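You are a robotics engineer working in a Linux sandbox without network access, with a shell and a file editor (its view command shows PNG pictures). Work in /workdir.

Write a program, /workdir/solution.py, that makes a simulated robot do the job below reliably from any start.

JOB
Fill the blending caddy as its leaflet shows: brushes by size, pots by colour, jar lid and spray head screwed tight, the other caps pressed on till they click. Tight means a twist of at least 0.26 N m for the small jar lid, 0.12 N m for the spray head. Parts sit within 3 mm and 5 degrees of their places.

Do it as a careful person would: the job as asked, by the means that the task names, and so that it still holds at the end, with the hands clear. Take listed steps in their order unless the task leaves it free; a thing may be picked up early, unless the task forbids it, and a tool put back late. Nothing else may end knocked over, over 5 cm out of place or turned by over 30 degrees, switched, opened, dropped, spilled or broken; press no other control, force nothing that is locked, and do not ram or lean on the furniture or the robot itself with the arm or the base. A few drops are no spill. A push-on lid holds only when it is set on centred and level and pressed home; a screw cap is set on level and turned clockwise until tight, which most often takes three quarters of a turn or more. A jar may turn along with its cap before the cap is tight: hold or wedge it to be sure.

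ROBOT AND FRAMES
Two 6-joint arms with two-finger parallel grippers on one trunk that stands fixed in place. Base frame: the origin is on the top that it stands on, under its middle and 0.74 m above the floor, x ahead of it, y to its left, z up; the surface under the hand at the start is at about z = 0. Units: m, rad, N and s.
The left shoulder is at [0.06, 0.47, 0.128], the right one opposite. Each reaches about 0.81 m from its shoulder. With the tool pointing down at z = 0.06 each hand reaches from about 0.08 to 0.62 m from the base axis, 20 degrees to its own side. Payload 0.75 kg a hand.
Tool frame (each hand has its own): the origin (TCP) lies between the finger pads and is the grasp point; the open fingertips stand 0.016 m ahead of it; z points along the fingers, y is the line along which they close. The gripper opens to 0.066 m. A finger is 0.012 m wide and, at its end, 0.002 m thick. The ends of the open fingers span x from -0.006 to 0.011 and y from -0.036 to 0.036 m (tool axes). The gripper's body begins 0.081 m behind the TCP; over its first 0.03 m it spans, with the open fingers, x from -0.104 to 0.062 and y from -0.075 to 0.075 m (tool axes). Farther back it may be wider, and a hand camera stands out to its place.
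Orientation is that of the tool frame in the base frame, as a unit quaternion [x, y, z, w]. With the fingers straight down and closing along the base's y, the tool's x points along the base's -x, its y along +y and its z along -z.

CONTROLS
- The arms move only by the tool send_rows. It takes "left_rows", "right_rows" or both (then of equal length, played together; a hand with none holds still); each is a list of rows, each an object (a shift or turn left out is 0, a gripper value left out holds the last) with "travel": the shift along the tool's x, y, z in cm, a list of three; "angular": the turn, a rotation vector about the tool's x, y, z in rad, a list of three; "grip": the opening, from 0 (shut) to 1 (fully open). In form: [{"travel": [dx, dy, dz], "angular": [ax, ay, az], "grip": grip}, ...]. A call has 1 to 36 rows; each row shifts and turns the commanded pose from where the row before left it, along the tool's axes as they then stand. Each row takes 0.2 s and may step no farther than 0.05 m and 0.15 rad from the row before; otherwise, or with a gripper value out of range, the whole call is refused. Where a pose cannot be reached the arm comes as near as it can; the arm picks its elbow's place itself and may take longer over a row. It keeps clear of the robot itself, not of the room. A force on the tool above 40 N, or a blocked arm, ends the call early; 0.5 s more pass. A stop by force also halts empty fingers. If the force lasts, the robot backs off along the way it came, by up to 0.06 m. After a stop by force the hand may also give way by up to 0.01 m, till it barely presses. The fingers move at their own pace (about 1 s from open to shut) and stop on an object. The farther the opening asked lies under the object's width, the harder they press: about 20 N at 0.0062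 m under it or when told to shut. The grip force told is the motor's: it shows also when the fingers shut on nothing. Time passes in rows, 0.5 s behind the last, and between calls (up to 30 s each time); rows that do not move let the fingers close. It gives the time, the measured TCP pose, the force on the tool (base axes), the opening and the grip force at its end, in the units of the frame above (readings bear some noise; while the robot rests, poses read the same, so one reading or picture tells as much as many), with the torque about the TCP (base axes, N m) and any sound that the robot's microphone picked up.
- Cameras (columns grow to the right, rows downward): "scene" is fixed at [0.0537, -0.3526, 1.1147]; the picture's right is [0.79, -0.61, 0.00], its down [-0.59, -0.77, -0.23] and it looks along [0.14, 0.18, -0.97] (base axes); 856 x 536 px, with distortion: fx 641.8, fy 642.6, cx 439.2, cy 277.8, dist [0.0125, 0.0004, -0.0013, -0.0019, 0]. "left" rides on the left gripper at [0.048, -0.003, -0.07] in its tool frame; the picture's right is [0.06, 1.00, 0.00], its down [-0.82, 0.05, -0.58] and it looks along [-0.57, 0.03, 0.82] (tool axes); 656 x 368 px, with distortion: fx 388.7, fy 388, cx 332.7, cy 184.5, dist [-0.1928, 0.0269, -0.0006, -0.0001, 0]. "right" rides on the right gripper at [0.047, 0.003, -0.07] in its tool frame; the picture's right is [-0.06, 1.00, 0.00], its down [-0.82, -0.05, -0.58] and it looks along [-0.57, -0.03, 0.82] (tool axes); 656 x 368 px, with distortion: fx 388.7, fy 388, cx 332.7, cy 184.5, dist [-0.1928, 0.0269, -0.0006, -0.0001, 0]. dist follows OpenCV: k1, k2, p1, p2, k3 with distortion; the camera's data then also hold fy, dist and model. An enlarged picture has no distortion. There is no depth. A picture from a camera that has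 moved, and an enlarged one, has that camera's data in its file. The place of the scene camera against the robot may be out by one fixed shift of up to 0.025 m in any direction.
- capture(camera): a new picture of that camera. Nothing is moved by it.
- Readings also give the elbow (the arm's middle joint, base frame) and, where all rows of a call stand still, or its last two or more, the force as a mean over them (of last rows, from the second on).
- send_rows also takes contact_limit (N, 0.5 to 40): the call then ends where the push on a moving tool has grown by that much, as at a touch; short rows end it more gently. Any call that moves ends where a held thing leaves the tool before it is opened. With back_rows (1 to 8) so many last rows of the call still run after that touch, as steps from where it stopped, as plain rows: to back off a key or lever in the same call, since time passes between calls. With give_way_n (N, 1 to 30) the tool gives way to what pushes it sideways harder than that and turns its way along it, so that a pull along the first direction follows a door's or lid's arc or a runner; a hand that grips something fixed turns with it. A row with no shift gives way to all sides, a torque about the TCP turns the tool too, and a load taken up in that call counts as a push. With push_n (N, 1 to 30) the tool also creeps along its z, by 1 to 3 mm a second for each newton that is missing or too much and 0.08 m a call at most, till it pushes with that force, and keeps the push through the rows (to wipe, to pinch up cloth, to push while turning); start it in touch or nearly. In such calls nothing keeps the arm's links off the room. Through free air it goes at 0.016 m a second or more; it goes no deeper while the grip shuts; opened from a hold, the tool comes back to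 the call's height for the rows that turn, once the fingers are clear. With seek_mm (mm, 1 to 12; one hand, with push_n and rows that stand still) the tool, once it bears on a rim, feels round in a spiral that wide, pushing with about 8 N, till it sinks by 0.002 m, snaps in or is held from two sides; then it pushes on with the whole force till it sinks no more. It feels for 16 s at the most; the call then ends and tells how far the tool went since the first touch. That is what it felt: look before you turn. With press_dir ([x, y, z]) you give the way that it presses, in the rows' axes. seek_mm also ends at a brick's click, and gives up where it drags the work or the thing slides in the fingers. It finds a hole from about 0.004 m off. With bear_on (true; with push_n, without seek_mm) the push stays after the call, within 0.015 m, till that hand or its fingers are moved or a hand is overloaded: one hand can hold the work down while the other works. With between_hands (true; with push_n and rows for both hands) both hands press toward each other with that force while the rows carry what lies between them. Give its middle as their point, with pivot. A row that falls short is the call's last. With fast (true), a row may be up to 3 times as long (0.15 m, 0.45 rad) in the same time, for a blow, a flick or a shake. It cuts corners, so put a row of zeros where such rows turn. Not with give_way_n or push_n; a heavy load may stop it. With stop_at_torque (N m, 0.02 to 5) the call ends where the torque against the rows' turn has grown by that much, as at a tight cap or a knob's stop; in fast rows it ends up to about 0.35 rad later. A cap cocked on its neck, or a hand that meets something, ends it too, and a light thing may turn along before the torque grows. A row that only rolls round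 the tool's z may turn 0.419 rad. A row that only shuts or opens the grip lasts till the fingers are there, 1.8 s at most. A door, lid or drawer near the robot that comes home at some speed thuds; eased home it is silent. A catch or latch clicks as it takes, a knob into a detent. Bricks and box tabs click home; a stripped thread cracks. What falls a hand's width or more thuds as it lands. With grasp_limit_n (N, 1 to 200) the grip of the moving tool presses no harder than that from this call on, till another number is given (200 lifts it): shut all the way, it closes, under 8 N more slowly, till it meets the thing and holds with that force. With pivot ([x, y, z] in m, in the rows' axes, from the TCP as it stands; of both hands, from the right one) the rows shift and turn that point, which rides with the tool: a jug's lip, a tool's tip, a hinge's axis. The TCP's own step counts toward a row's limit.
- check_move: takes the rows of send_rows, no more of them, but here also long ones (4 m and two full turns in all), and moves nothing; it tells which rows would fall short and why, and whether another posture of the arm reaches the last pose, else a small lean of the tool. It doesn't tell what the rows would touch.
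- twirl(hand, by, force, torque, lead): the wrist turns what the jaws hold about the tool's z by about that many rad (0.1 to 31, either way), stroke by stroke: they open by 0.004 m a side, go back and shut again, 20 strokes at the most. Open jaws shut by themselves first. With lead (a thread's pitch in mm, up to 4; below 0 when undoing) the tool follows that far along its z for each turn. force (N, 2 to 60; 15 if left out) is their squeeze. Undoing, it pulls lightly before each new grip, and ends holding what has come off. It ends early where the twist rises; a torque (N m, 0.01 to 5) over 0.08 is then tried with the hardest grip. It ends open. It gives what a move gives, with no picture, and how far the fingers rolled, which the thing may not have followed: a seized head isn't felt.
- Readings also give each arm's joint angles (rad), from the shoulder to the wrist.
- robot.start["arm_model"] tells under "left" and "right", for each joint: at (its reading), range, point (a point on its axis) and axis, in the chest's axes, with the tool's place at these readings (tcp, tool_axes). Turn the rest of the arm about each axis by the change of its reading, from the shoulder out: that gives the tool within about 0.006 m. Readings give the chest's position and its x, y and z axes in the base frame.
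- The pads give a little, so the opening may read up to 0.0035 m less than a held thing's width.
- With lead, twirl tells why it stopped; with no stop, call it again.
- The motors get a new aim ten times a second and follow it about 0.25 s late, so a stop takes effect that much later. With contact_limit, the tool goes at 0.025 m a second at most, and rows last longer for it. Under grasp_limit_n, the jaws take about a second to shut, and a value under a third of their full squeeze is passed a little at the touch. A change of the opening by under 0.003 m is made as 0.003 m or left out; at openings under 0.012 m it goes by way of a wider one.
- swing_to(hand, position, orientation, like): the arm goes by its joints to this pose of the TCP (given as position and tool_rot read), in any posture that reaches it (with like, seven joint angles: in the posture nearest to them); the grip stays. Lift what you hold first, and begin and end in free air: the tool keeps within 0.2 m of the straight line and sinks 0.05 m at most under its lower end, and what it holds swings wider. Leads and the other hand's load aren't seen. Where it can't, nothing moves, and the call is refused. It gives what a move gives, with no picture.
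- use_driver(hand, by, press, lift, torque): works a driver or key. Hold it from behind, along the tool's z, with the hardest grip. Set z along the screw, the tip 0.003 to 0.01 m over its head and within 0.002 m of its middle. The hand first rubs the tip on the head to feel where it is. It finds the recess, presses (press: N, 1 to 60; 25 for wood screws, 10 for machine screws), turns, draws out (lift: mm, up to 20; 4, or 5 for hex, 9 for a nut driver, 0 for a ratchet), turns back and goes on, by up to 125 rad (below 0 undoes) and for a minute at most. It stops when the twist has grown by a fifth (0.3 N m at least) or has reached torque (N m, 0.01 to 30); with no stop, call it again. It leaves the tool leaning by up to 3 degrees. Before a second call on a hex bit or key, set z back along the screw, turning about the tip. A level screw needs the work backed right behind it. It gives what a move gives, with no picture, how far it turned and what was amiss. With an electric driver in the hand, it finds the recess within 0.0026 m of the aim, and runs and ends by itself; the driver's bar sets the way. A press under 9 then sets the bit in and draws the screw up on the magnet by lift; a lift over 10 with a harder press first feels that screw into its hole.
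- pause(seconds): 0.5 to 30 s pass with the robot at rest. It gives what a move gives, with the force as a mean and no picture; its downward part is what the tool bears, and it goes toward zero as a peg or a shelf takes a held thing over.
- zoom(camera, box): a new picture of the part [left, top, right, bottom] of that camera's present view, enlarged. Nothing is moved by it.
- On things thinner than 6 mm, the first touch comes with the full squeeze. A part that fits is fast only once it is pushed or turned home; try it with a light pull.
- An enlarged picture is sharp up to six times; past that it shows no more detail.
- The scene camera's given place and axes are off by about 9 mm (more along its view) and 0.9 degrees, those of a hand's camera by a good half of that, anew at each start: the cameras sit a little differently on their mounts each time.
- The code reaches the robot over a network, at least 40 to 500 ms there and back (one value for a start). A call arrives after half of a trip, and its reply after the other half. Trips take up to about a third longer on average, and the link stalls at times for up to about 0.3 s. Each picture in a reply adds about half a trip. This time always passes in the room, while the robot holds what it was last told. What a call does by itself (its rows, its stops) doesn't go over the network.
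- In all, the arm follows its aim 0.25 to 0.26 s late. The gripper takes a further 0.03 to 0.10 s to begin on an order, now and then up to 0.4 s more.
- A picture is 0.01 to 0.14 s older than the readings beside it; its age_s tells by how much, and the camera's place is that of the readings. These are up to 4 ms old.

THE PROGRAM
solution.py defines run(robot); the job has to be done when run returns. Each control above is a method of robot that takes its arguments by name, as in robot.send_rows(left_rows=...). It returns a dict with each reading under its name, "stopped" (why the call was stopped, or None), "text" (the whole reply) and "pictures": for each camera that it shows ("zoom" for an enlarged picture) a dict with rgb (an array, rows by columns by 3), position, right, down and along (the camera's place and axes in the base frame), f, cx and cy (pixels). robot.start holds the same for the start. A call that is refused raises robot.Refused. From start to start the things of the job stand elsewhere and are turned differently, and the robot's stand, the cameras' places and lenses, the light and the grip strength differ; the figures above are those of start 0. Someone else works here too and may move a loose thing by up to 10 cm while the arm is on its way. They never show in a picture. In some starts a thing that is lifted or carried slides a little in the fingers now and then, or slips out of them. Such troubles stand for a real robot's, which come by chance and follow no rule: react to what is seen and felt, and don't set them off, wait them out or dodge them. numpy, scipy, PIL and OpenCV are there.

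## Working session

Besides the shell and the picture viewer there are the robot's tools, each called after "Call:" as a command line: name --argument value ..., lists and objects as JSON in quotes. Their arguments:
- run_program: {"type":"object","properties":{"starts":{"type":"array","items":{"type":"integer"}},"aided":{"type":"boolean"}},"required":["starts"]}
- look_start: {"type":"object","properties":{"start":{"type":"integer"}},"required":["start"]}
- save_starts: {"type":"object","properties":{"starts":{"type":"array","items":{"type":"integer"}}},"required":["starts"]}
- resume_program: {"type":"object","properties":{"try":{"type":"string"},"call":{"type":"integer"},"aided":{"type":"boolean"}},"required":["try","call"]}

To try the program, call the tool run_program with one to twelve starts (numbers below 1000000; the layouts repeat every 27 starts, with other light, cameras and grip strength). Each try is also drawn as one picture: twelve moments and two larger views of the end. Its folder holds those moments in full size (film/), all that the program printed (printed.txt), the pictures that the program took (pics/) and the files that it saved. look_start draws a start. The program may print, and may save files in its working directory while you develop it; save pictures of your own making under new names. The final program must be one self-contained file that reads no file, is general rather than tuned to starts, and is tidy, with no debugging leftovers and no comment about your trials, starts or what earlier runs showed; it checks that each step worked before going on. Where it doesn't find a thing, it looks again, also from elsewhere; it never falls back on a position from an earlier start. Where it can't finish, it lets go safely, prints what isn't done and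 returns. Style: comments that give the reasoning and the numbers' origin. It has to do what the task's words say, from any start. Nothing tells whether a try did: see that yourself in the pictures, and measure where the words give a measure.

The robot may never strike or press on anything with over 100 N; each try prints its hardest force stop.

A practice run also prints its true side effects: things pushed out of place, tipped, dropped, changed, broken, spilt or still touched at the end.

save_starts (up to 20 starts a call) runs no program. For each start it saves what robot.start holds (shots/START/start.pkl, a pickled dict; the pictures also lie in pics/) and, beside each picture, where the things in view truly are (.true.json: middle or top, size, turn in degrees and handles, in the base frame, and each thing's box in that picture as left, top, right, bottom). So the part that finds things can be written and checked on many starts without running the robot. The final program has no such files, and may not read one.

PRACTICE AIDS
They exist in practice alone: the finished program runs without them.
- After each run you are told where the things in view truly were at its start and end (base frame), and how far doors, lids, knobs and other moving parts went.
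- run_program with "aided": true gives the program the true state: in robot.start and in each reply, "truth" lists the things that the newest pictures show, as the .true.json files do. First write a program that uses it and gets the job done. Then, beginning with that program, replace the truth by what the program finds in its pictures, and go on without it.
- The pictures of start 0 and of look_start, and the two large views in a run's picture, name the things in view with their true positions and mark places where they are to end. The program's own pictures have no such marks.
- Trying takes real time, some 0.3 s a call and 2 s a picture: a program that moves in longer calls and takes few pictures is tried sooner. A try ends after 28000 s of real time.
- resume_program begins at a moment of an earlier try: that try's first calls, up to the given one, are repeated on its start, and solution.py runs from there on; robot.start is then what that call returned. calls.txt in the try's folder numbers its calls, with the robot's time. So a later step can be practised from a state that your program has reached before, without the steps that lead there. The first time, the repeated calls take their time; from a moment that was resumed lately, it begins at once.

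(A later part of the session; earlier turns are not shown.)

```bash
cd /workdir; cat src/40_shapes.py
```

```text
# ------------------------------------------------------------------------------------------------
# The caddy and its parts. Sizes were measured in close pictures and are given in millimetres.
# ------------------------------------------------------------------------------------------------

def ring_edge(centre, radius, sense=0, spacing=4 * MM):
    around = circle(max(14, int(2 * np.pi * radius / spacing)))
    return np.asarray(centre) + radius * around, np.cross(Z, around), sense


def straight_edge(start, end, spacing=4 * MM):
    start, end = np.asarray(start, float), np.asarray(end, float)
    count = max(2, int(length(end - start) / spacing))
    return start + (np.arange(count)[:, None] + 0.5) / count * (end - start), unit(end - start), 0


def frame_edges(half_x, half_y, z, spacing):
    corners = np.array([[-1, -1, 1], [1, -1, 1], [1, 1, 1], [-1, 1, 1]]) * [half_x, half_y, z]
    return [straight_edge(a, b, spacing) for a, b in zip(corners, np.roll(corners, 1, 0))]


def end_patch(radius, z, facing=1):
    """Points on a round end, with the way they face. Patches are where a part's colours are read."""
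    points = np.vstack([z * Z + scale * radius * circle(6) for scale in (0.3, 0.7)])
    return points, facing * Z + 0 * points


class Solid:
    """A box, or a cylinder along its z, by the pose of its middle and its half sizes."""

    def __init__(self, pose, half, cylinder=False):
        self.pose, self.half, self.cylinder = pose, np.array(half, float), cylinder
        base = circle(12) if cylinder else grid([-1, 1], [-1, 1], [0])
        self.corners = moved(pose, np.vstack([base + Z, base - Z]) * self.half)
        self.low, self.high = self.corners.min(0), self.corners.max(0)

    def distance(self, points):
        local = abs((points - self.pose[:3, 3]) @ self.pose[:3, :3])
        if self.cylinder:
            local = np.stack([length(local[..., :2]), local[..., 2]], -1)
        beyond = local - self.half[-local.shape[-1]:]
        return length(np.maximum(beyond, 0)) + np.minimum(beyond.max(-1), 0)

    def crosses(self, ends):
        """Whether it is in the way of straight lines between two sets of ends, with 0.5 mm to spare."""
        start, end = (ends - self.pose[:3, 3]) @ self.pose[:3, :3] / (self.half + 0.5 * MM)
        way = end - start + 1e-9
        # Along each of its axes, a line is within it for a stretch: the middle and half length of that.
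        middle, half = -start / way, 1 / abs(way)
        if self.cylinder:
            across = np.sum(way[..., :2] ** 2, -1, keepdims=True)
            middle[..., :2] = -np.sum(start[..., :2] * way[..., :2], -1, keepdims=True) / across
            miss = length((start + middle * way)[..., :2])[..., None]
            half[..., :2] = np.sqrt(np.maximum(1 - miss ** 2, 0) / across)
        return np.maximum((middle - half).max(-1), 0) < np.minimum((middle + half).min(-1), 1)

    def at(self, pose):
        return Solid(pose @ self.pose, self.half, self.cylinder)

    def balls(self):
        """Balls (x, y, z, radius) at most 16 mm apart that stand for it when it is carried."""
        xs, ys, zs = (np.linspace(-half, half, int(half / 0.008) + 2) for half in self.half)
        points = np.vstack([circle(10) * self.half + z * Z for z in zs]) if self.cylinder else grid(xs, ys, zs)
        return np.c_[moved(self.pose, points), np.full(len(points), 0.5 * MM)]


def box(pose, low, high):
    low, high = np.array(low, float), np.array(high, float)
    return Solid(pose @ shift((low + high) / 2), (high - low) / 2)


def rod(start, end, radius):
    start, end = np.array(start, float), np.array(end, float)
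    return Solid(shift((start + end) / 2) @ swing(Z, end - start + 1e-9), [radius, radius, length(end - start) / 2], True)


PAD = np.array([2.5, 0, 11]) * MM    # where the fingers bear on a part, in the tool frame


def holds(heights, leans, rolls=(0,)):
    """Tool poses that pinch a part on its z axis at a height, leaning away from that axis (deg).

    With a negative lean the camera is on the upper side of the hand.
    """
    height, lean, roll = grid(heights, leans, rolls).T
    return turn(2, roll * DEG) @ shift(height[:, None] * MM * Z) @ turn(1, np.pi - lean * DEG) @ shift(-PAD)


def rim_holds(leans):
    """The same for flat parts: the lowest corner of the fingertips stays 2.5 mm above their foot."""
    return np.vstack([holds([2.5 + 5 * np.cos(lean * DEG) + 6.5 * abs(np.sin(lean * DEG))], [lean]) for lean in leans])


def yaws(step, full=360):
    return turn(2, np.arange(0, full, step) * DEG)


class Turned:
    """A round part along its z.

    outline lists radius and height from the bottom up, and for a flattened part its half thickness
    along y. rings are the circles that show on it, or in it through a mouth of some radius. grips
    lists its kinds of holds: tool poses, and its width there. Its colour shows between the heights tinted, or else on its top.
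    """

    spins = np.arange(24) * 15 * DEG    # turns about its z that change nothing
    rests = np.eye(4)[None]             # the poses in which it can be left on the table
    attitudes = rests                   # and those in which it is looked for
    falls, rescues = [], []             # more attitudes for when it has fallen, and more kinds of holds
    doubles = rests                     # moves after which its edges look much the same
    slack = 0.3 * MM                    # how much its radius may seem to be off
    graze = 0.15                        # seen at less of a slant, the rings on its wall run together

    def __init__(self, outline, rings, grips, spacing=2, mouth=0, tinted=None):
        self.outline = np.array([(*row, row[0])[:3] for row in outline]) * MM
        self.rings, self.spacing = np.array(rings) * MM, spacing * MM
        self.holds, self.mouth = [(poses, width * MM) for poses, width in grips], mouth * MM
        self.radius, self.bottom, self.top = self.outline[:, 0].max(), self.outline[0, 1], self.outline[-1, 1]
        self.reach = np.hypot(self.radius, (self.top - self.bottom) / 2)    # from its middle
        self.patches = [self.wall_patch(*tinted) if tinted else end_patch(self.radius, self.top)]
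        self.bulk = [Solid(shift((a[1] + b[1]) / 2 * Z), [radius, thickness, (b[1] - a[1]) / 2], thickness == radius)
                     for a, b in zip(self.outline, self.outline[1:]) if b[1] > a[1]
                     for radius, _, thickness in [np.maximum(a, b)]]

    def lying(self, height, dip=0):
        """Its pose with the middle at a height (mm) and the upper end dipping by an angle (deg)."""
        return shift(height * MM * Z) @ turn(1, (90 + dip) * DEG) @ turn(2, 90 * DEG) @ shift(-self.top / 2 * Z)

    def section(self, z):
        """Half width and half thickness at a height."""
        return np.stack([np.interp(z, self.outline[:, 1], self.outline[:, axis]) for axis in (0, 2)], -1)

    def wall_patch(self, low, high):
        heights = np.linspace(low, high, 6).repeat(12) * MM
        facing = np.tile(circle(12), (6, 1))
        return np.c_[(self.section(heights) - 0.4 * MM) * facing[:, :2], heights], facing

    def hides(self, points, eye, slants):
        """Whether the body lies between points and the eye, or within some slant of that line."""
        steps = np.geomspace(MM, 0.08, 24)[:, None]
        rays = points[:, None] + steps * unit(eye - points)[:, None]
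        grown = np.minimum(slants[:, None, None] * steps, 1.5 * MM) - 0.15 * MM
        inside = length(rays[..., :2] / (self.section(rays[..., 2]) + grown)) < 1
        hidden = np.any(inside & (rays[..., 2] > self.bottom) & (rays[..., 2] < self.top), 1)
        if self.mouth and eye[2] > self.top:
            exits = points + (eye - points) * (self.top - points[:, 2:]) / (eye[2] - points[:, 2:])
            inner = length(points[:, :2]) < self.section(points[:, 2])[:, 0] - 0.7 * MM
            hidden &= ~(inner & (length(exits[:, :2]) < self.mouth))
        return hidden

    def pieces(self, eye):
        pieces = []
        for radius, z in self.rings:
            points, along, sense = ring_edge(z * Z, radius, 0, self.spacing)
            flatten = [1, self.section(z)[1] / self.section(z)[0], 1]
            pieces.append((points * flatten, unit(along * flatten), sense))
        for (r0, z0, t0), (r1, z1, t1) in zip(self.outline, self.outline[1:]):
            # A cone's outline runs where its surface is edge-on to the eye.
            seen = eye[:2] * [1, (r0 + r1) / (t0 + t1)]
            cosine = (r0 + (r1 - r0) / (z1 - z0 + 1e-9) * (eye[2] - z0)) / (length(seen) + 1e-9)
            if z1 - z0 > 2 * MM and abs(cosine) < 0.97:
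                for angle in heading(seen) + np.array([-1, 1]) * np.arccos(cosine):
                    out = np.array([np.cos(angle), np.sin(angle), 1])
                    pieces.append(straight_edge(out * [r0, t0, z0], out * [r1, t1, z1], self.spacing))
        return pieces

    def edges(self, eye):
        edges = Edges(self.pieces(eye))
        return edges.only(~self.hides(edges.points, eye, self.graze * (edges.group < len(self.rings))))


class Brush(Turned):
    """From the tip of the handle up to the bristles, with its flat along x."""

    spins, graze = np.array([0, np.pi]), 0
    rests = Turned.rests[:0]    # flat on the table it is hard to get at
    # Let go in its hole in the bridge, it drops into its seat, or leans there with its tip on the caddy's top.
    stands = np.array([np.eye(4)] + [shift(14 * MM * Z) @ about(53 * MM * Z, twist(np.r_[tilt * DEG * side, 0, 0, 0]))
                                     for tilt in range(7, 20, 2) for side in circle(36)])

    def __init__(self, handle, neck, head, long):
        outline = [(2, 0), (3, 3), (handle, 57), (handle, 110), (neck, 152, min(neck, 0.85 * handle)),
                   (0.96 * head, 173, 3.5), (0.96 * head, 188, 3), (head, long, 1.5)]
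        # Held on the round part of the handle, between the two rails of its rack.
        grips = holds([112], [-75, -65, -55, 55, 65, 75], np.arange(0, 180, 10))
        super().__init__(outline, [(2, 0), (3, 3), (neck, 152), (0.96 * head, 188), (head, long)], [(grips, 2 * handle)], 3,
                         tinted=(40, 140))
        self.patches.append(self.wall_patch(190, long - 2))
        self.doubles = np.vstack([shift(np.arange(-45, 46, 3)[:, None] * MM * Z) @ about(self.top / 2 * Z, turn(1, flip))
                                  for flip in (0, np.pi)])
        # On its rack; on the table, half off the rack or across other brushes.
        self.attitudes, *self.falls = (yaws(2) @ self.lying(*how) for how in ((19.5, 1.5), (7.5, 0), (15, 7), (31, 0)))
        self.rescues = [(grips @ shift(-3 * MM * Z), 2 * handle * MM)]    # by the very fingertips

    def leaning(self, lean):
        """Its pose in its seat if its top is off by so much. In the bridge, 67 mm up, it has 1.3 mm of play."""
        play = unit(lean) * min(length(lean), 1.3 * MM)
        return shift(play) @ about(67 * MM * Z, swing(Z, lean - play + (self.top - 67 * MM) * Z))


class Vessel(Turned):
    """If it has fallen on its side, it is taken at a slant, so that it can be stood up."""

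    def __init__(self, *sizes, **more):
        super().__init__(*sizes, **more)
        poses, width = self.holds[0]
        self.falls = np.split(yaws(6) @ self.lying(self.radius / MM), 2)
        self.rescues = [(holds([spot(poses[0], PAD)[2] / MM], ANY_WAY[9:15]), width)]


class Jar(Vessel):
    """Of clear glass, so the edges of its label show all the way round."""

    LABEL = 18.3, 40.3

    def hides(self, points, eye, slants):
        return super().hides(points, eye, slants) & ~np.isclose(points[:, 2:] / MM, self.LABEL).any(1)


class Capped(Vessel):
    """A vessel with its screw cap on at a height, held by the cap."""

    def __init__(self, vessel, cap, height):
        lower = [row for row in vessel.outline / MM if row[1] < height]
        upper = [row + height * Y for row in cap.outline / MM if row[1] >= 0]
        upper = upper[np.argmax([row[0] for row in upper]):]
        rings = [ring for ring in vessel.rings / MM if ring[1] < height]
        rings += [ring + [0, height] for ring in cap.rings / MM if ring[1] >= 0]
        super().__init__(lower + [[lower[-1][0], height]] + upper, rings,
                         [(shift(height * MM * Z) @ poses, width / MM) for poses, width in cap.holds[:1]])
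        self.height, self.foot = height * MM, 2 * vessel.radius
        self.patches = [(points + self.height * Z, facing) for points, facing in cap.patches] + vessel.patches


class Squeezed:
    """A thin-walled part as it looks between the fingers: narrower along its y by a factor."""

    def __init__(self, shape, factor):
        self.shape, self.scale = shape, np.array([1, factor, 1])
        self.bottom, self.top, self.slack = shape.bottom, shape.top, shape.slack

    def edges(self, eye):
        edges = self.shape.edges(eye / self.scale)
        edges.points, edges.along = edges.points * self.scale, unit(edges.along * self.scale)
        return edges


class Caddy:
    """The caddy's frame lies under its middle: x along the rows, y from the pots to the brushes."""

    TOP, FLOOR, slack = 25.6 * MM, 12 * MM, 0
    HALF = np.array([145, 97, 12.8]) * MM
    # x, y and radius of each part's hole, as the leaflet assigns them
    HOLES = {name: np.array(hole) * MM for name, hole in {
        'white pot': (-99, -65, 20), 'teal pot': (-33, -65, 20),
        'blue pot': (33, -65, 20), 'purple pot': (99, -65, 20),
        'bottle': (-90, 3, 19), 'jar': (0, 3, 25), 'cup': (90, 3, 25),
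        'white brush': (-95, 75, 5.7), 'green brush': (-57, 75, 5.7), 'blue brush': (-15, 75, 5.7),
        'red brush': (34, 75, 5.7), 'black brush': (90, 75, 5.7)}.items()}
    POSTS = np.array([[-128, 75, 0], [128, 75, 0]]) * MM
    SHOULDER, PIN_TOP = 74 * MM, 89.5 * MM

    def __init__(self):
        # A dark hole looks 0.33 mm smaller in radius than it is.
        pieces = [ring_edge([x, y, self.TOP], radius - 0.33 * MM, 1, 3 * MM) for x, y, radius in self.HOLES.values()]
        self.outline = Edges(pieces + frame_edges(*self.HALF[:2], self.TOP, 10 * MM))
        self.bulk = [Solid(shift(self.HALF * Z), self.HALF)] + [
            rod(post + low * Z, post + high * Z, radius) for post in self.POSTS
            for low, high, radius in ((self.TOP, self.SHOULDER, 8 * MM), (self.SHOULDER, self.PIN_TOP, 4 * MM))]

    def edges(self, eye):
        return self.outline


class Bridge:
    """Its frame lies under its middle, and on the caddy it is turned like the caddy's."""

    HALF = np.array([142, 17, 5]) * MM
    HOLES = np.array([(-128, 4.8), (-95, 6.2), (-57, 7.2), (-15, 8.2), (34, 9.2), (90, 10.2), (128, 4.8)]) * MM
    spins, bottom, top, radius, reach, slack = np.zeros(1), 0, 10 * MM, 143 * MM, 143 * MM, 0
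    rests, attitudes, doubles, falls, rescues = yaws(90), yaws(1.5), Turned.doubles, [], []
    patches = [(grid([-0.11, -0.035, 0.01, 0.06], [-0.01, 0.01], [top]), np.tile(Z, (8, 1)))]

    def __init__(self):
        # Only the holes tell where it lies along its length, so they get most of the points.
        self.outline = Edges([ring_edge([x, 0, self.top], radius, 0, 2 * MM) for x, radius in self.HOLES]
                             + frame_edges(self.HALF[0], 16.8 * MM, self.top, 7 * MM))
        self.bulk = [Solid(shift(self.HALF * Z), self.HALF)]
        grips = rim_holds([0, -15, 15, -30, 30])
        grips = np.vstack([shift(x * MM * X) @ grips for x in (0, -20, 20, -40, 40, -55, 55)])
        self.holds = [(np.vstack([grips, turn(2, np.pi) @ grips]), 34 * MM)]

    def edges(self, eye):
        return self.outline


class Block:
    """The wooden stand that the spray head comes in. It stays where it is."""

    HALF = np.array([24.1, 24.1, 27.5]) * MM
    bottom, top, reach, slack = 0, 55 * MM, 40 * MM, 0
    attitudes, doubles = yaws(6, 90), Turned.doubles
    patches = [(grid([-0.018, 0.018], [-0.018, 0.018], [top]), np.tile(Z, (4, 1)))]

    def __init__(self):
        self.bulk = [Solid(shift(self.HALF * Z), self.HALF)]

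    def edges(self, eye):
        pieces = frame_edges(*self.HALF[:2], self.top, 3 * MM) + [ring_edge(self.top * Z, 4.8 * MM, 1)]
        for side in turn(2, np.arange(4) * 90 * DEG):
            left, right = moved(side, self.HALF * [[1, -1, 0], [1, 1, 0]])
            if eye @ side[:3, 0] > self.HALF[0]:
                pieces += [straight_edge(a, b, 3 * MM) for a, b in
                           ((left, right), (left, left + self.top * Z), (right, right + self.top * Z))]
        return Edges(pieces)


class Leaflet:
    """An A3 sheet on a wedge-shaped stand. Its frame lies at the middle of its lower edge, z up the sheet."""

    WIDTH, HEIGHT, LEAN, slack = 0.42, 0.3, 30 * DEG, 0

    def __init__(self, side=1):
        # Only its lower edge and the side toward the table's middle are in the pictures.
        corners = np.array([[0, side, 1], [0, side, 0], [0, -side, 0]]) * [0, self.WIDTH / 2, self.HEIGHT]
        self.outline = Edges([straight_edge(a, b, 8 * MM) for a, b in zip(corners, corners[1:])])
        self.bulk = [box(np.eye(4), [-3 * MM, -self.WIDTH / 2, -0.01], [0.17, self.WIDTH / 2, self.HEIGHT])]

    def edges(self, eye):
        return self.outline


UPRIGHT = [0, -10, 10, -20, 20, -30, 30, -40, 40]
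ANY_WAY = UPRIGHT + [-50, 50, -60, 60, -70, 70, -80, 80]
ACROSS = [-90, 90, -100, 100, -110, 110, -120, 120, -130, 130]
CADDY, BRIDGE, BLOCK, LEAFLET = Caddy(), Bridge(), Block(), Leaflet()
POT = Vessel([(19, 0), (19, 43.8)], [(19, 0), (19, 11.6), (19, 32.4), (19, 43.8), (17.65, 43.8)],
             [(holds([31], UPRIGHT), 38)], tinted=(16, 28))
POT.patches.append(end_patch(17 * MM, POT.top))
POT_LID = Turned([(21.45, 0), (21.45, 11.3)], [(21.45, 0), (21.4, 11.3)], [(rim_holds(UPRIGHT[:7]), 43), (rim_holds(ANY_WAY[7:11]), 43)])
JAR_LID = Turned([(23.6, 0), (23.6, 12.8)], [(23.6, 0), (23.6, 12.8)], [(rim_holds(UPRIGHT[:7]), 47.2), (rim_holds(ANY_WAY[7:11]), 47.2)])
CUP = Vessel([(23.5, 0), (28, 66)], [(23.5, 0), (22.2, 3), (28, 66), (26.5, 66)], [(holds([52], UPRIGHT), 54.5)],
             mouth=26.2, tinted=(20, 60))
JAR = Jar([(24, 0), (24, 43), (21, 49.5), (21, 62)], [(24, 0), (22.4, 2), *((24, z) for z in Jar.LABEL), (21, 62), (19.6, 62)],
          [(holds([35], UPRIGHT), 48)], mouth=19.3, tinted=(5, 42))
BOTTLE = Vessel([(18, 0), (18, 48.3), (10.1, 58), (10.1, 73.7)], [(18, 0), (16.9, 2), (18, 48.3), (10.1, 73.7), (8.9, 73.7)],
                [(holds([39], UPRIGHT), 36)], mouth=8.6, tinted=(10, 45))
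# The spray head's frame lies at the lower rim of its collar, with the dip tube below it.
SPRAY_HEAD = Turned([(1.85, -48), (1.85, 0), (13.7, 0), (13.7, 19.7), (8.6, 19.7), (8.6, 31), (7.5, 31), (7.5, 47.8)],
                    [(1.85, -48), (13.7, 0), (13.7, 19.7), (8.6, 31), (7, 47.8)],
                    [(holds([11], ANY_WAY), 27.4), (holds([11], ACROSS), 27.4), (holds([41], ANY_WAY[9:] + ACROSS[:4]), 15),
                     (holds([-36], ANY_WAY[-2:] + ACROSS), 3.7)], 1.5, tinted=(2, 45))
OVERCAP = Turned([(10.8, 0), (10.7, 32)], [(10.8, 0), (10.7, 32)],
                 [(holds([19], ANY_WAY), 21.5), (holds([16], ACROSS), 21.5)], 1.5, tinted=(4, 28))
VESSELS = POT, CUP, JAR, BOTTLE
CAPPED = {JAR_LID: Capped(JAR, JAR_LID, 53.4), SPRAY_HEAD: Capped(BOTTLE, SPRAY_HEAD, 57)}
# The spray head lies on the edges of its collar and its top, which tilts it by 13 degrees.
COMPASS = turn(2, np.arange(8) * 135 * DEG)
SPRAY_HEAD.rests = COMPASS @ shift(17.8 * MM * Z) @ turn(1, 103 * DEG)
SPRAY_HEAD.attitudes = yaws(6) @ SPRAY_HEAD.rests[0]
OVERCAP.rests = np.vstack([OVERCAP.rests, COMPASS @ shift([-16 * MM, 0, 11 * MM]) @ turn(1, 90 * DEG)])
OVERCAP.patches += [end_patch(9 * MM, 0, -1), end_patch(9 * MM, OVERCAP.top)]
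OVERCAP.doubles = about(OVERCAP.top / 2 * Z, turn(0, [0, np.pi]))
OVERCAP.attitudes = np.vstack([OVERCAP.attitudes, yaws(8, 180) @ OVERCAP.rests[1]])
# Radius of the handle, half widths at the ferrule and at the bristles, and length.
BRUSHES = {'black': Brush(8.7, 13.1, 25.8, 225), 'red': Brush(7.8, 10, 20, 219.5), 'blue': Brush(6.8, 6.6, 12.8, 213.5),
           'green': Brush(5.9, 4.9, 9.7, 211.5), 'white': Brush(5.1, 4.3, 6.4, 209)}


# The colours of each part's patches, as the logarithms of red, green and blue over those of the
# bare table. They are medians of many pictures, and vary by about 0.1 in brightness, 0.03 in hue.
BRISTLES, WOOD = (-0.36, -0.68, -1.15), (-0.04, -0.19, -0.36)
CLIPPED = 250    # from this value on, a picture no longer tells how bright something is
COLOURS = {
    'block': [(0.04, -0.07, -0.22)], 'bridge': [(-0.71, -0.92, -1.03)], 'cup': [(-0.1, -0.2, -0.8)],
    'black brush': [(-1.48, -1.45, -1.32), BRISTLES], 'red brush': [(-0.35, -1.31, -1.23), BRISTLES],
    'blue brush': [(-1.43, -1.27, -0.51), BRISTLES], 'green brush': [(-1.23, -0.8, -0.92), BRISTLES],
    'white brush': [(-0.07, -0.06, 0.03), BRISTLES], 'jar': [(-0.14, -0.13, -0.08)], 'bottle': [(-0.62, -0.42, -0.08)],
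    'jar lid': [(-1.25, -1.19, -0.99)], 'spray head': [(0.03, 0.04, 0.12)],
    'overcap': [(0.05, -0.38, -1.02), (-0.9, -1.6, -2.6), (-0.4, -0.85, -1.3)],
    'purple pot': [(-1.05, -1.35, -0.65), (-0.62, -1.01, -0.06)], 'blue pot': [(-1.5, -1.2, -0.38), (-1.12, -0.66, 0.21)],
    'teal pot': [(-1.2, -0.5, -0.4), (-0.73, 0.07, 0.18)], 'white pot': [(-0.3, -0.32, -0.29), (0.21, 0.25, 0.32)],
    'purple lid': [(-0.61, -0.89, -0.08)], 'blue lid': [(-0.79, -0.5, 0.25)],
    'teal lid': [(-0.75, -0.01, 0.13)], 'white lid': [(0.21, 0.23, 0.31)]}


class Part:
    """A part and its seat in the caddy's frame. gates are the heights over the seat at which it
    has to pass into a hole or over a rim. Once in, it comes to rest no higher than rest."""

    def __init__(self, name, shape, place=(0, 0), height=0, gates=(), rest=3.5, vessel=None, tight=0, snaps=False, bar=0.2):
        self.name, self.shape, self.colours = name, shape, np.array(COLOURS[name])
        self.seat = shift([place[0], place[1], height])
        self.gates, self.rest = np.array(gates) * MM, rest * MM
        self.vessel = vessel    # the name of what it still has to be screwed on
        self.tight = tight      # the twist that it still has to be given (N m)
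        self.snaps = snaps      # whether it still has to click
        self.pose = None        # where it was last, unless it is in a hand
        self.lost = True        # whether it has to be looked for
        self.seated = False
        self.askew = False      # whether it leans or is turned too far in its seat
        self.bar = bar          # the merit that a close look has to find for it to count as there

    def solids(self):
        return [] if self.pose is None else [solid.at(self.pose) for solid in self.shape.bulk]

    def join(self, vessel):
        """Once its thread has taken, a cap and its vessel are one part."""
        self.name, self.shape, self.vessel = 'closed ' + vessel.name, CAPPED[self.shape], None
        self.colours = np.vstack([self.colours, vessel.colours])
        self.seat, self.gates, self.rest = vessel.seat, vessel.gates, vessel.rest


def leaflet_parts():
    """All parts, in the order of the leaflet's steps."""
    holes, floor = CADDY.HOLES, CADDY.FLOOR
    colours = ['purple', 'blue', 'teal', 'white']
    parts = [Part('bridge', BRIDGE, CADDY.POSTS.mean(0), CADDY.SHOULDER, [15.5], bar=0.3)]
    parts += [Part(colour + ' brush', shape, holes[colour + ' brush'], floor, [72, 13.6], 7)
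              for colour, shape in BRUSHES.items()]
    parts += [Part(name, shape, holes[name], floor, [13.6]) for name, shape in (('cup', CUP), ('jar', JAR), ('bottle', BOTTLE))]
    parts += [Part('jar lid', JAR_LID, holes['jar'], 65.4 * MM, [8.6], 5.5, 'jar', 0.26),
              Part('spray head', SPRAY_HEAD, holes['bottle'], 69 * MM, [65, 17], 6.5, 'bottle', 0.12),
              Part('overcap', OVERCAP, holes['bottle'], 90.6 * MM, [26, 11], 5.5, snaps=True)]
    parts += [Part(colour + ' pot', POT, holes[colour + ' pot'], floor, [13.6]) for colour in colours]
    parts += [Part(colour + ' lid', POT_LID, holes[colour + ' pot'], 47.3 * MM, [8.7], 5.5, snaps=True) for colour in colours]
    return {part.name: part for part in parts}
```

```bash
cd /workdir; cat dev/trace.py; cat dev/e17.py; cat tmp/lg.sh; diff <(sed -n '/def sight_brush/,/def look_again/p' tmp/src_c15a/90_job.py) <(sed -n '/def sight_brush/,/def look_again/p' src/90_job.py)
```

```text
# ---- tracing (development only) ----
import builtins
class G: aims = 0; robot = None; log = None; raw = None; n = 0; fits = []; truth = {}; troubles = []; stats = []; job = None
def say(*a):
    builtins.print(f'c{G.robot.calls} t{G.robot.now:.0f}', *a, file=G.log, flush=True)
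def print(*a):
    G.troubles.append(f'c{G.robot.calls} ' + ' '.join(map(str, a))); say('!!!', *a)
def mm(v): return '(' + ' '.join(f'{x * 1e3:.1f}' for x in np.ravel(v)) + ')'
def dg(v): return '(' + ' '.join(f'{x / DEG:.1f}' for x in np.ravel(v)) + ')'
def lean_of(h): return np.degrees(np.arctan2(-(h.pose[2, 0]), -h.pose[2, 2]))
def extra(r): return ' | '.join(l for l in r['text'].split('\n') if l and not l.startswith(('left', 'right', 'chest', 'time', 'truth')))[:200]
def wrap(cls, name):
    def deco(g):
        f = getattr(cls, name); setattr(cls, name, lambda self, *a, **k: g(f, self, *a, **k))
    return deco
_fit2 = Fit.__init__
def _fit3(self, views, shape, *a, **k):
    _fit2(self, views, shape, *a, **k); self.shape = shape; G.fits = G.fits[-12:] + [self]
Fit.__init__ = _fit3
def shot(tag, view, *pairs):
    im = None
    for shape, pose, col in pairs: im = overlay(view, shape, pose, im, col)
    cv2.imwrite(f'c{view.call:04d}_{tag}.jpg', im[:, :, ::-1], [cv2.IMWRITE_JPEG_QUALITY, 85])
def fit_of(pose):
    return next((f for f in G.fits[::-1] if np.allclose(f.pose, pose, atol=1e-7)), G.fits[-1])
def q(f): return f'{f.count:.0f}/{len(f.hits)}'
@wrap(Workplace, 'picture')
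def _(f, w, arm):
    v = f(w, arm); v.call = G.robot.calls; t = G.robot.last.get('truth', []); t = t['things'] if isinstance(t, dict) else t
    for x in t: G.truth[x['name']] = x
    if w.stocked: KEPT.append(dict(call=v.call, readings=v.readings, opening=v.opening, arm=arm.name, truth=t, caddy=w.caddy, held=arm.held and arm.held.name, grasp=arm.grasp, first=arm.first_grasp))
    return v
KEPT = []
@wrap(Arm, 'take_readings')
def _(f, arm, r):
    f(arm, r)
    if G.raw: builtins.print(f'c{G.robot.calls} t{G.robot.now:.1f} {arm.name[0]} {sys._getframe(2).f_code.co_name} at {mm(arm.tool[:3, 3])} miss {mm((arm.tool - arm.tool_at(getattr(arm, "goal", arm.angles)))[:3, 3])} F {r[arm.name + "_ft_force"]} M {r[arm.name + "_moment"]} w {arm.opening * 1e3:.1f} {r[arm.name + "_finger_force"]} {extra(r)}', file=G.raw, flush=True)
    if G.log and 'heard' in r['text']: say('   ', [l for l in r['text'].split('\n') if 'heard' in l])
import sys
@wrap(Hands, 'sight_part')
def _(f, w, v, part):
    before = part.pose
    try: pose = f(w, v, part)
    except Trouble:
        shot('lost', v, (part.shape, before, (255, 0, 0))); raise
    ft = fit_of(pose); say(f'  sight {q(ft)} merit {merit_of(ft, [v], part, .9):.2f} moved {mm((pose - before)[:3, 3])} turned {dg(untwist(pose @ inverse(before))[:3])}')
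    shot('part', v, (part.shape, before, (255, 0, 0)), (part.shape, pose, (0, 255, 0))); return pose
@wrap(Hands, 'take')
def _(f, w, part, hold):
    arm = hold.arm; say(f' take {part.name} {arm.name} lean {lean_of(hold):.0f} head {heading(hold.pose[:3, 1]) / DEG:.0f} w {hold.width * 1e3:.1f} gap {hold.gap * 1e3:.1f} at {mm(part.pose[:3, 3])}')
    f(w, part, hold); say(f'  held w {arm.opening * 1e3:.1f} off {mm(untwist(arm.grasp @ arm.hold.pose)[3:])} ease {arm.ease(arm.angles):.1f}'); return arm
@wrap(Hands, 'sight_held')
def _(f, w, arm, v):
    before = arm.grasp; share = f(w, arm, v); ft = fit_of(v.tool @ arm.grasp); d = untwist(shift(-PAD) @ arm.grasp @ inverse(before) @ shift(PAD))
    say(f'  in hand {q(ft)} slip {dg(d[:3])} {mm(d[3:])} w {arm.opening * 1e3:.1f}'); G.held = [(arm.held.shape, v.tool @ before, (255, 0, 0)), (ft.shape, ft.pose, (0, 255, 0))]; shot('held', v, *G.held); return share
@wrap(Hands, 'sight_caddy')
def _(f, w, v, bar):
    before, arm = w.caddy, v.arm
    if arm.held is None: G.held = []
    try: pose = f(w, v, bar)
    except Trouble:
        say(f'  caddy {q(G.fits[-1])}'); shot('held', v, *G.held, (CADDY, G.fits[-1].pose, (0, 255, 255))); raise
    ft = G.fits[-1]; s = arm.held.seat if arm.held else np.eye(4)
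    say(f'  caddy {q(ft)} seat moved {mm((ft.pose @ s - before @ s)[:3, 3])}'); arm.held and shot('held', v, *G.held, (CADDY, pose, (0, 255, 255))); return pose
@wrap(Hands, 'descend')
def _(f, w, arm, tool, touch):
    h = f(w, arm, tool, touch); say(f'  descend touch {touch * 1e3:.0f} -> {h * 1e3:.1f} side {mm((arm.tool - tool)[:2, 3])}' + (' BLOCKED' if h > arm.held.rest else ' AIR' if h == DEEPEST else '')); return h
@wrap(Arm, 'seek')
def _(f, arm):
    before = arm.tool; f(arm); say('  seek', mm((arm.tool - before)[:3, 3]), extra(G.robot.last)); G.stats.append('seek:' + arm.held.name)
@wrap(Fitter, 'press')
def _(f, w, arm, tool):
    was = clicked(arm); f(w, arm, tool); say(f'  press (clicked before {was}) -> {clicked(arm)} at {mm((arm.tool - tool)[:3, 3])}')
@wrap(Fitter, 'insert')
def _(f, w, arm, seat):
    G.aims = 0; say(f' insert {arm.held.name} ease {arm.ease(arm.angles):.1f}')
    try: f(w, arm, seat)
    finally:
        if G.aims > 1: G.stats.append(f'{arm.held.name}x{G.aims}')
@wrap(Fitter, 'aim')
def _(f, w, arm, seat):
    G.aims += 1; return f(w, arm, seat)
@wrap(Fitter, 'run_down')
def _(f, w, arm):
    z = arm.tool[2, 3]; f(w, arm); say(f'  run down: sunk {(z - arm.tool[2, 3]) * 1e3:.1f} to {mm((arm.tool @ arm.grasp - w.seat_of(arm.held))[:3, 3])}')
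@wrap(Fitter, 'sight_foot')
def _(f, w, helper, vessel, pose):
    new = f(w, helper, vessel, pose); ft = G.fits[-1]; say(f'  foot {q(ft)} moved {mm((ft.pose - pose)[:3, 3])}'); shot('foot', ft.views[0], (vessel.shape, pose, (255, 0, 0)), (vessel.shape, ft.pose, (0, 255, 0))); return new
@wrap(Arm, 'roll')
def _(f, arm, angle):
    m = f(arm, angle); G.rolls.append(f'{m:.2f}' if angle > .1 else f'f{m:.2f}' if angle > 0 else '/'); return m
@wrap(Fitter, 'twist_tight')
def _(f, w, arm, helper):
    G.rolls = []; r = 0
    try: r = f(w, arm, helper); return r
    finally: say('  twist', ' '.join(G.rolls), f'=> {r:.2f}'); G.stats.append(f'T{r:.2f}')
@wrap(Job, 'seen_seated')
def _(f, w, views, part, bar):
    before = part.pose; ok = f(w, views, part, bar); ft = G.fits[-1]; off = inverse(w.seat_of(part)) @ ft.pose; d = untwist(off); v = views[0]
    say(f'  seated {part.name} {q(ft)} merit {merit_of(ft, views, part, .9):.2f} off {mm(d[3:])} {dg(d[:3])} mid {mm(spot(off, part.shape.top / 2 * Z)[:2])}' + ' LOST' * (not ok) + (' true ' + true_off(w, part) if isinstance(part.shape, Brush) else ''))
    if len(views) < 4 or not ok:
        for v in views: shot('seated', v, (part.shape, before, (255, 0, 0)), (part.shape, ft.pose, (0, 255, 0)))
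    return ok
_bristle_end = bristle_end
def bristle_end(view, shape, top):
    G.end = m, a, e = _bristle_end(view, shape, top); im = view.rgb.copy()
    for s in (-1, 1): cv2.circle(im, tuple(np.rint(view.pixels(e + s * shape.radius * turn(2, a)[:3, 0])[0]).astype(int)), 3, (0, 255, 0), -1)
    cv2.circle(im, tuple(np.rint(view.pixels(top)[0]).astype(int)), 3, (255, 0, 0), -1)
    cv2.imwrite(f'c{G.robot.calls:04d}_top.jpg', im[:, :, ::-1], [cv2.IMWRITE_JPEG_QUALITY, 85]); return G.end
@wrap(Job, 'sight_brush')
def _(f, w, part):
    f(w, part); off = inverse(w.seat_of(part)) @ part.pose
    say(f'  top {part.name} m {G.end[0]:.2f} lean {mm(spot(off, part.shape.top * Z)[:2])} spin {heading(off[:3, 0]) / DEG:.1f}' + ' ASKEW' * int(part.askew) + ' true ' + true_off(w, part))
    if part.askew: G.stats.append('~' + part.name[:3])
@wrap(Job, 'straighten')
def _(f, w, brushes):
    say('== straighten'); save(w); G.stats.append('|'); f(w, brushes)
def true_off(w, part):
    x, c = G.truth.get(part.name.replace('brush', 'blending brush')), G.truth.get('blending caddy')
    if x is None: return ''
    frame = w.caddy.copy(); frame[:2, 3] = c['centre'][:2]
    return f"{mm(spot(inverse(frame @ part.seat), x['centre'])[:2])} tilt {x['tilt']} yaw {(x['yaw'] - c['yaw'] + 45) % 90 - 45:.0f}"
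@wrap(Workplace, 'fit_caddy')
def _(f, w, views, pose):
    ft = f(w, views, pose); d = untwist(inverse(w.caddy) @ ft.pose); say(f'  fit caddy {q(ft)} {mm(d[3:])} {dg(d[2])}'); return ft
@wrap(Fitter, 'work_in')
def _(f, w, arm, tool):
    G.n = 0; r = f(w, arm, tool)
    if G.n: G.stats.append(f'{arm.held.name}:{G.n}{"+" if r else "-"}')
    return r
for _name in ('tap', 'hook'):
    @wrap(Fitter, _name)
    def _(f, w, arm, tool, rim, name=_name):
        G.n += 1; say('  ' + name); return f(w, arm, tool, rim)
@wrap(Job, 'look_again')
def _(f, w):
    say('== final look'); save(w); f(w); say(' to do', [p.name for p in w.to_do()]); G.stats.append('final:' + ','.join(p.name for p in w.to_do()))
@wrap(Workplace, 'search')
def _(f, w, part):
    before = {p: p.pose for p in w.parts.values()}; say('search', part.name)
    try: f(w, part)
    finally: say(' found', {p.name: mm(spot(p.pose, p.shape.top / 2 * Z) - spot(b, p.shape.top / 2 * Z)) + f' up {p.pose[2, 2]:.2f} z {spot(p.pose, p.shape.top / 2 * Z)[2]:.3f}' + ' LOST' * bool(p.lost) for p, b in before.items() if b is not None and (p is part or length((p.pose - b)[:3, 3]) > .003)})
def save(w):
    keep = w.views, w.sightings, w.random; w.views, w.sightings, w.random = [], [], None
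    dump(f'w{G.robot.calls}.pkl', w); w.views, w.sightings, w.random = keep
for _name in ('install', 'stage'):
    @wrap(Job, _name)
    def _(f, w, part, name=_name):
        if name == 'install': say('==', part.name); save(w)
        return f(w, part)
@wrap(Workplace, 'take_stock')
def _(f, w):
    if RESUME is None: f(w); say('stocked', [p.name for p in w.parts.values() if p.lost], round(w.wall, 3), [l[:2, 3].round(3).tolist() for l in w.leaflets]); save(w)
@wrap(Workplace, 'calibrate')
def _(f, w):
    if RESUME is None: f(w); say('calibrated', len(w.sightings))
STAGE = False
@wrap(Job, 'prepare')
def _(f, w):
    G.job = w
    if RESUME is None or STAGE: f(w)
def judge():
    """Offsets of the parts from their seats by the last truth (aided runs only)."""
    if not G.truth: return ''
    w = G.job; r = G.robot.capture(camera='scene'); t = r.get('truth', []); t = t['things'] if isinstance(t, dict) else t
    for x in t: G.truth[x['name']] = x
    pickle.dump((G.truth, w.caddy), open('end.pkl', 'wb'))
    c = G.truth['blending caddy']; frame = w.caddy.copy(); frame[:2, 3] = c['centre'][:2]; out = []
    for name, x in G.truth.items():
        key = name.replace('blending ', '').replace('paint ', '').replace('small mist ', '').replace('small retarder ', '').replace('rinse ', '').replace('brush bridge', 'bridge').replace('pot lid', 'lid')
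        part = leaflet_parts().get(key)
        if part is None: continue
        d = spot(inverse(frame), x['centre']) - spot(part.seat, part.shape.top / 2 * Z); off = length(d[:2]) / MM
        yaw = (x['yaw'] - heading(frame[:3, 0]) / DEG + 45) % 90 - 45
        if 'brush' in key: out.append(f'{key[:3]} {off:.1f}/{x["tilt"]}/{yaw:.0f}')
        elif off > 2.2 or x['tilt'] > 2 or abs(d[2]) > 2 * MM: out.append(f'{key} {mm(d)}/{x["tilt"]}')
    return ' | '.join(out)
RESUME = None
_run, _Job = run, Job
def run(robot):
    global Job
    G.robot = Spy(robot); G.log, G.raw = open('log.txt', 'w'), open('raw.txt', 'w'); t = time.process_time()
    if RESUME:
        w = undump(RESUME, G.robot); w.random = np.random.default_rng(2); G.robot.calls = int(RESUME.split('/w')[-1][:-4]); w.robot = G.robot
        for a in w.arms: a.robot = G.robot
        Job = lambda robot: w
    try: _run(G.robot)
    except Exception: builtins.print(traceback.format_exc()[-1200:]); traceback.print_exc(file=G.log)
    pickle.dump(KEPT, open('kept.pkl', 'wb'))
    with contextlib.suppress(Exception): builtins.print(judge())
    builtins.print(G.robot.stamp(), f'cpu {time.process_time() - t:.0f}', ' '.join(G.stats)); builtins.print('\n'.join(G.troubles)[-1200:])
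@wrap(Arm, 'follow')
def _(f, arm, *legs, **k):
    start = arm.angles
    try: f(arm, *legs, **k)
    except Trouble as e:
        if 'fell short' in str(e):
            say('SHORT from', start.round(2), 'goal', arm.goal.round(2), 'at', arm.angles.round(2), [l[:330] for l in G.robot.last['text'].split('\n') if not re.match(r'(left|right)_|chest|time|truth', l)])
            pickle.dump((legs, k, arm.name, arm.errors, arm.angles, G.robot.last['text']), open(f'short{G.robot.calls}.pkl', 'wb'))
        raise
import re
@wrap(Job, 'stand_up')
def _(f, w, part):
    say('== up', part.name); f(w, part)
_fill = Job.fill
def fill(w, parts=None):
    if parts is None: raise Trouble('enough')
    _fill(w, parts)
Job.fill = fill
Job.stage = lambda w, part: None
#!/bin/bash
# compact view of a log: lg.sh RUN [from-call [to-call]]
awk -v a=${2:-0} -v b=${3:-99999} '{c=substr($1,2)+0; if(c>=a&&c<=b) print}' /workdir/runs/$1/log.txt | sed 's/ t[0-9]* / /; s/   */ /g; s/the \(left\|right\) tool went.*//' | grep -v '^c[0-9]* ==' | grep -v 'insert' | awk '{printf "%s%s", ($2=="take"||$2=="!!!"?"\n":" |"), ($2=="take"||$2=="!!!"?$0:substr($0,index($0,$2)))}' | sed 's/descend touch/d/g; s/turned ([^)]*)//g; s/merit /m/g; s/in hand/ih/g; s/seat moved//g; s/side ([^)]*)//g; s/clicked before //g; s/  */ /g; s/BLOCKED/B/g'; echo
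16a17,30
>     def stand_up(self, part):
>         """Undo the lean and the turn of a brush as they were seen from above. Aiming at the seat from
>         the side would be some mm off along the line of sight, and push the bridge against the others."""
>         off = inverse(self.seat_of(part)) @ part.pose
>         move = self.plan(part, self.takes(part, True), self.seat_of(part))
>         if move is None:
>             return
>         arm = self.take(part, move.hold)
>         tool = self.tool_for(arm, arm.origin @ inverse(off))
>         for pose in (arm.tool, tool, tool):
>             arm.guide(shift(4 * MM * Z) @ pose)
>         self.descend(arm, tool, 4 * MM)
>         self.release(arm, self.seat_of(part))
> 
19c33
<         as that allows, or has rolled between the fingers. Those are taken and set anew."""
---
>         as that allows, or has rolled between the fingers. Those are set anew."""
26,27c40,41
<                 part.seated = not (part.askew and rounds_left)
<             if not self.to_do(brushes):
---
>             askew = [part for part in brushes if part.askew]
>             if not askew or not rounds_left:
29c43,45
<             self.fill(brushes)
---
>             for part in askew:
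>                 part.askew, part.seated = False, self.attempt(self.stand_up, part)
>                 self.fill(brushes)
```

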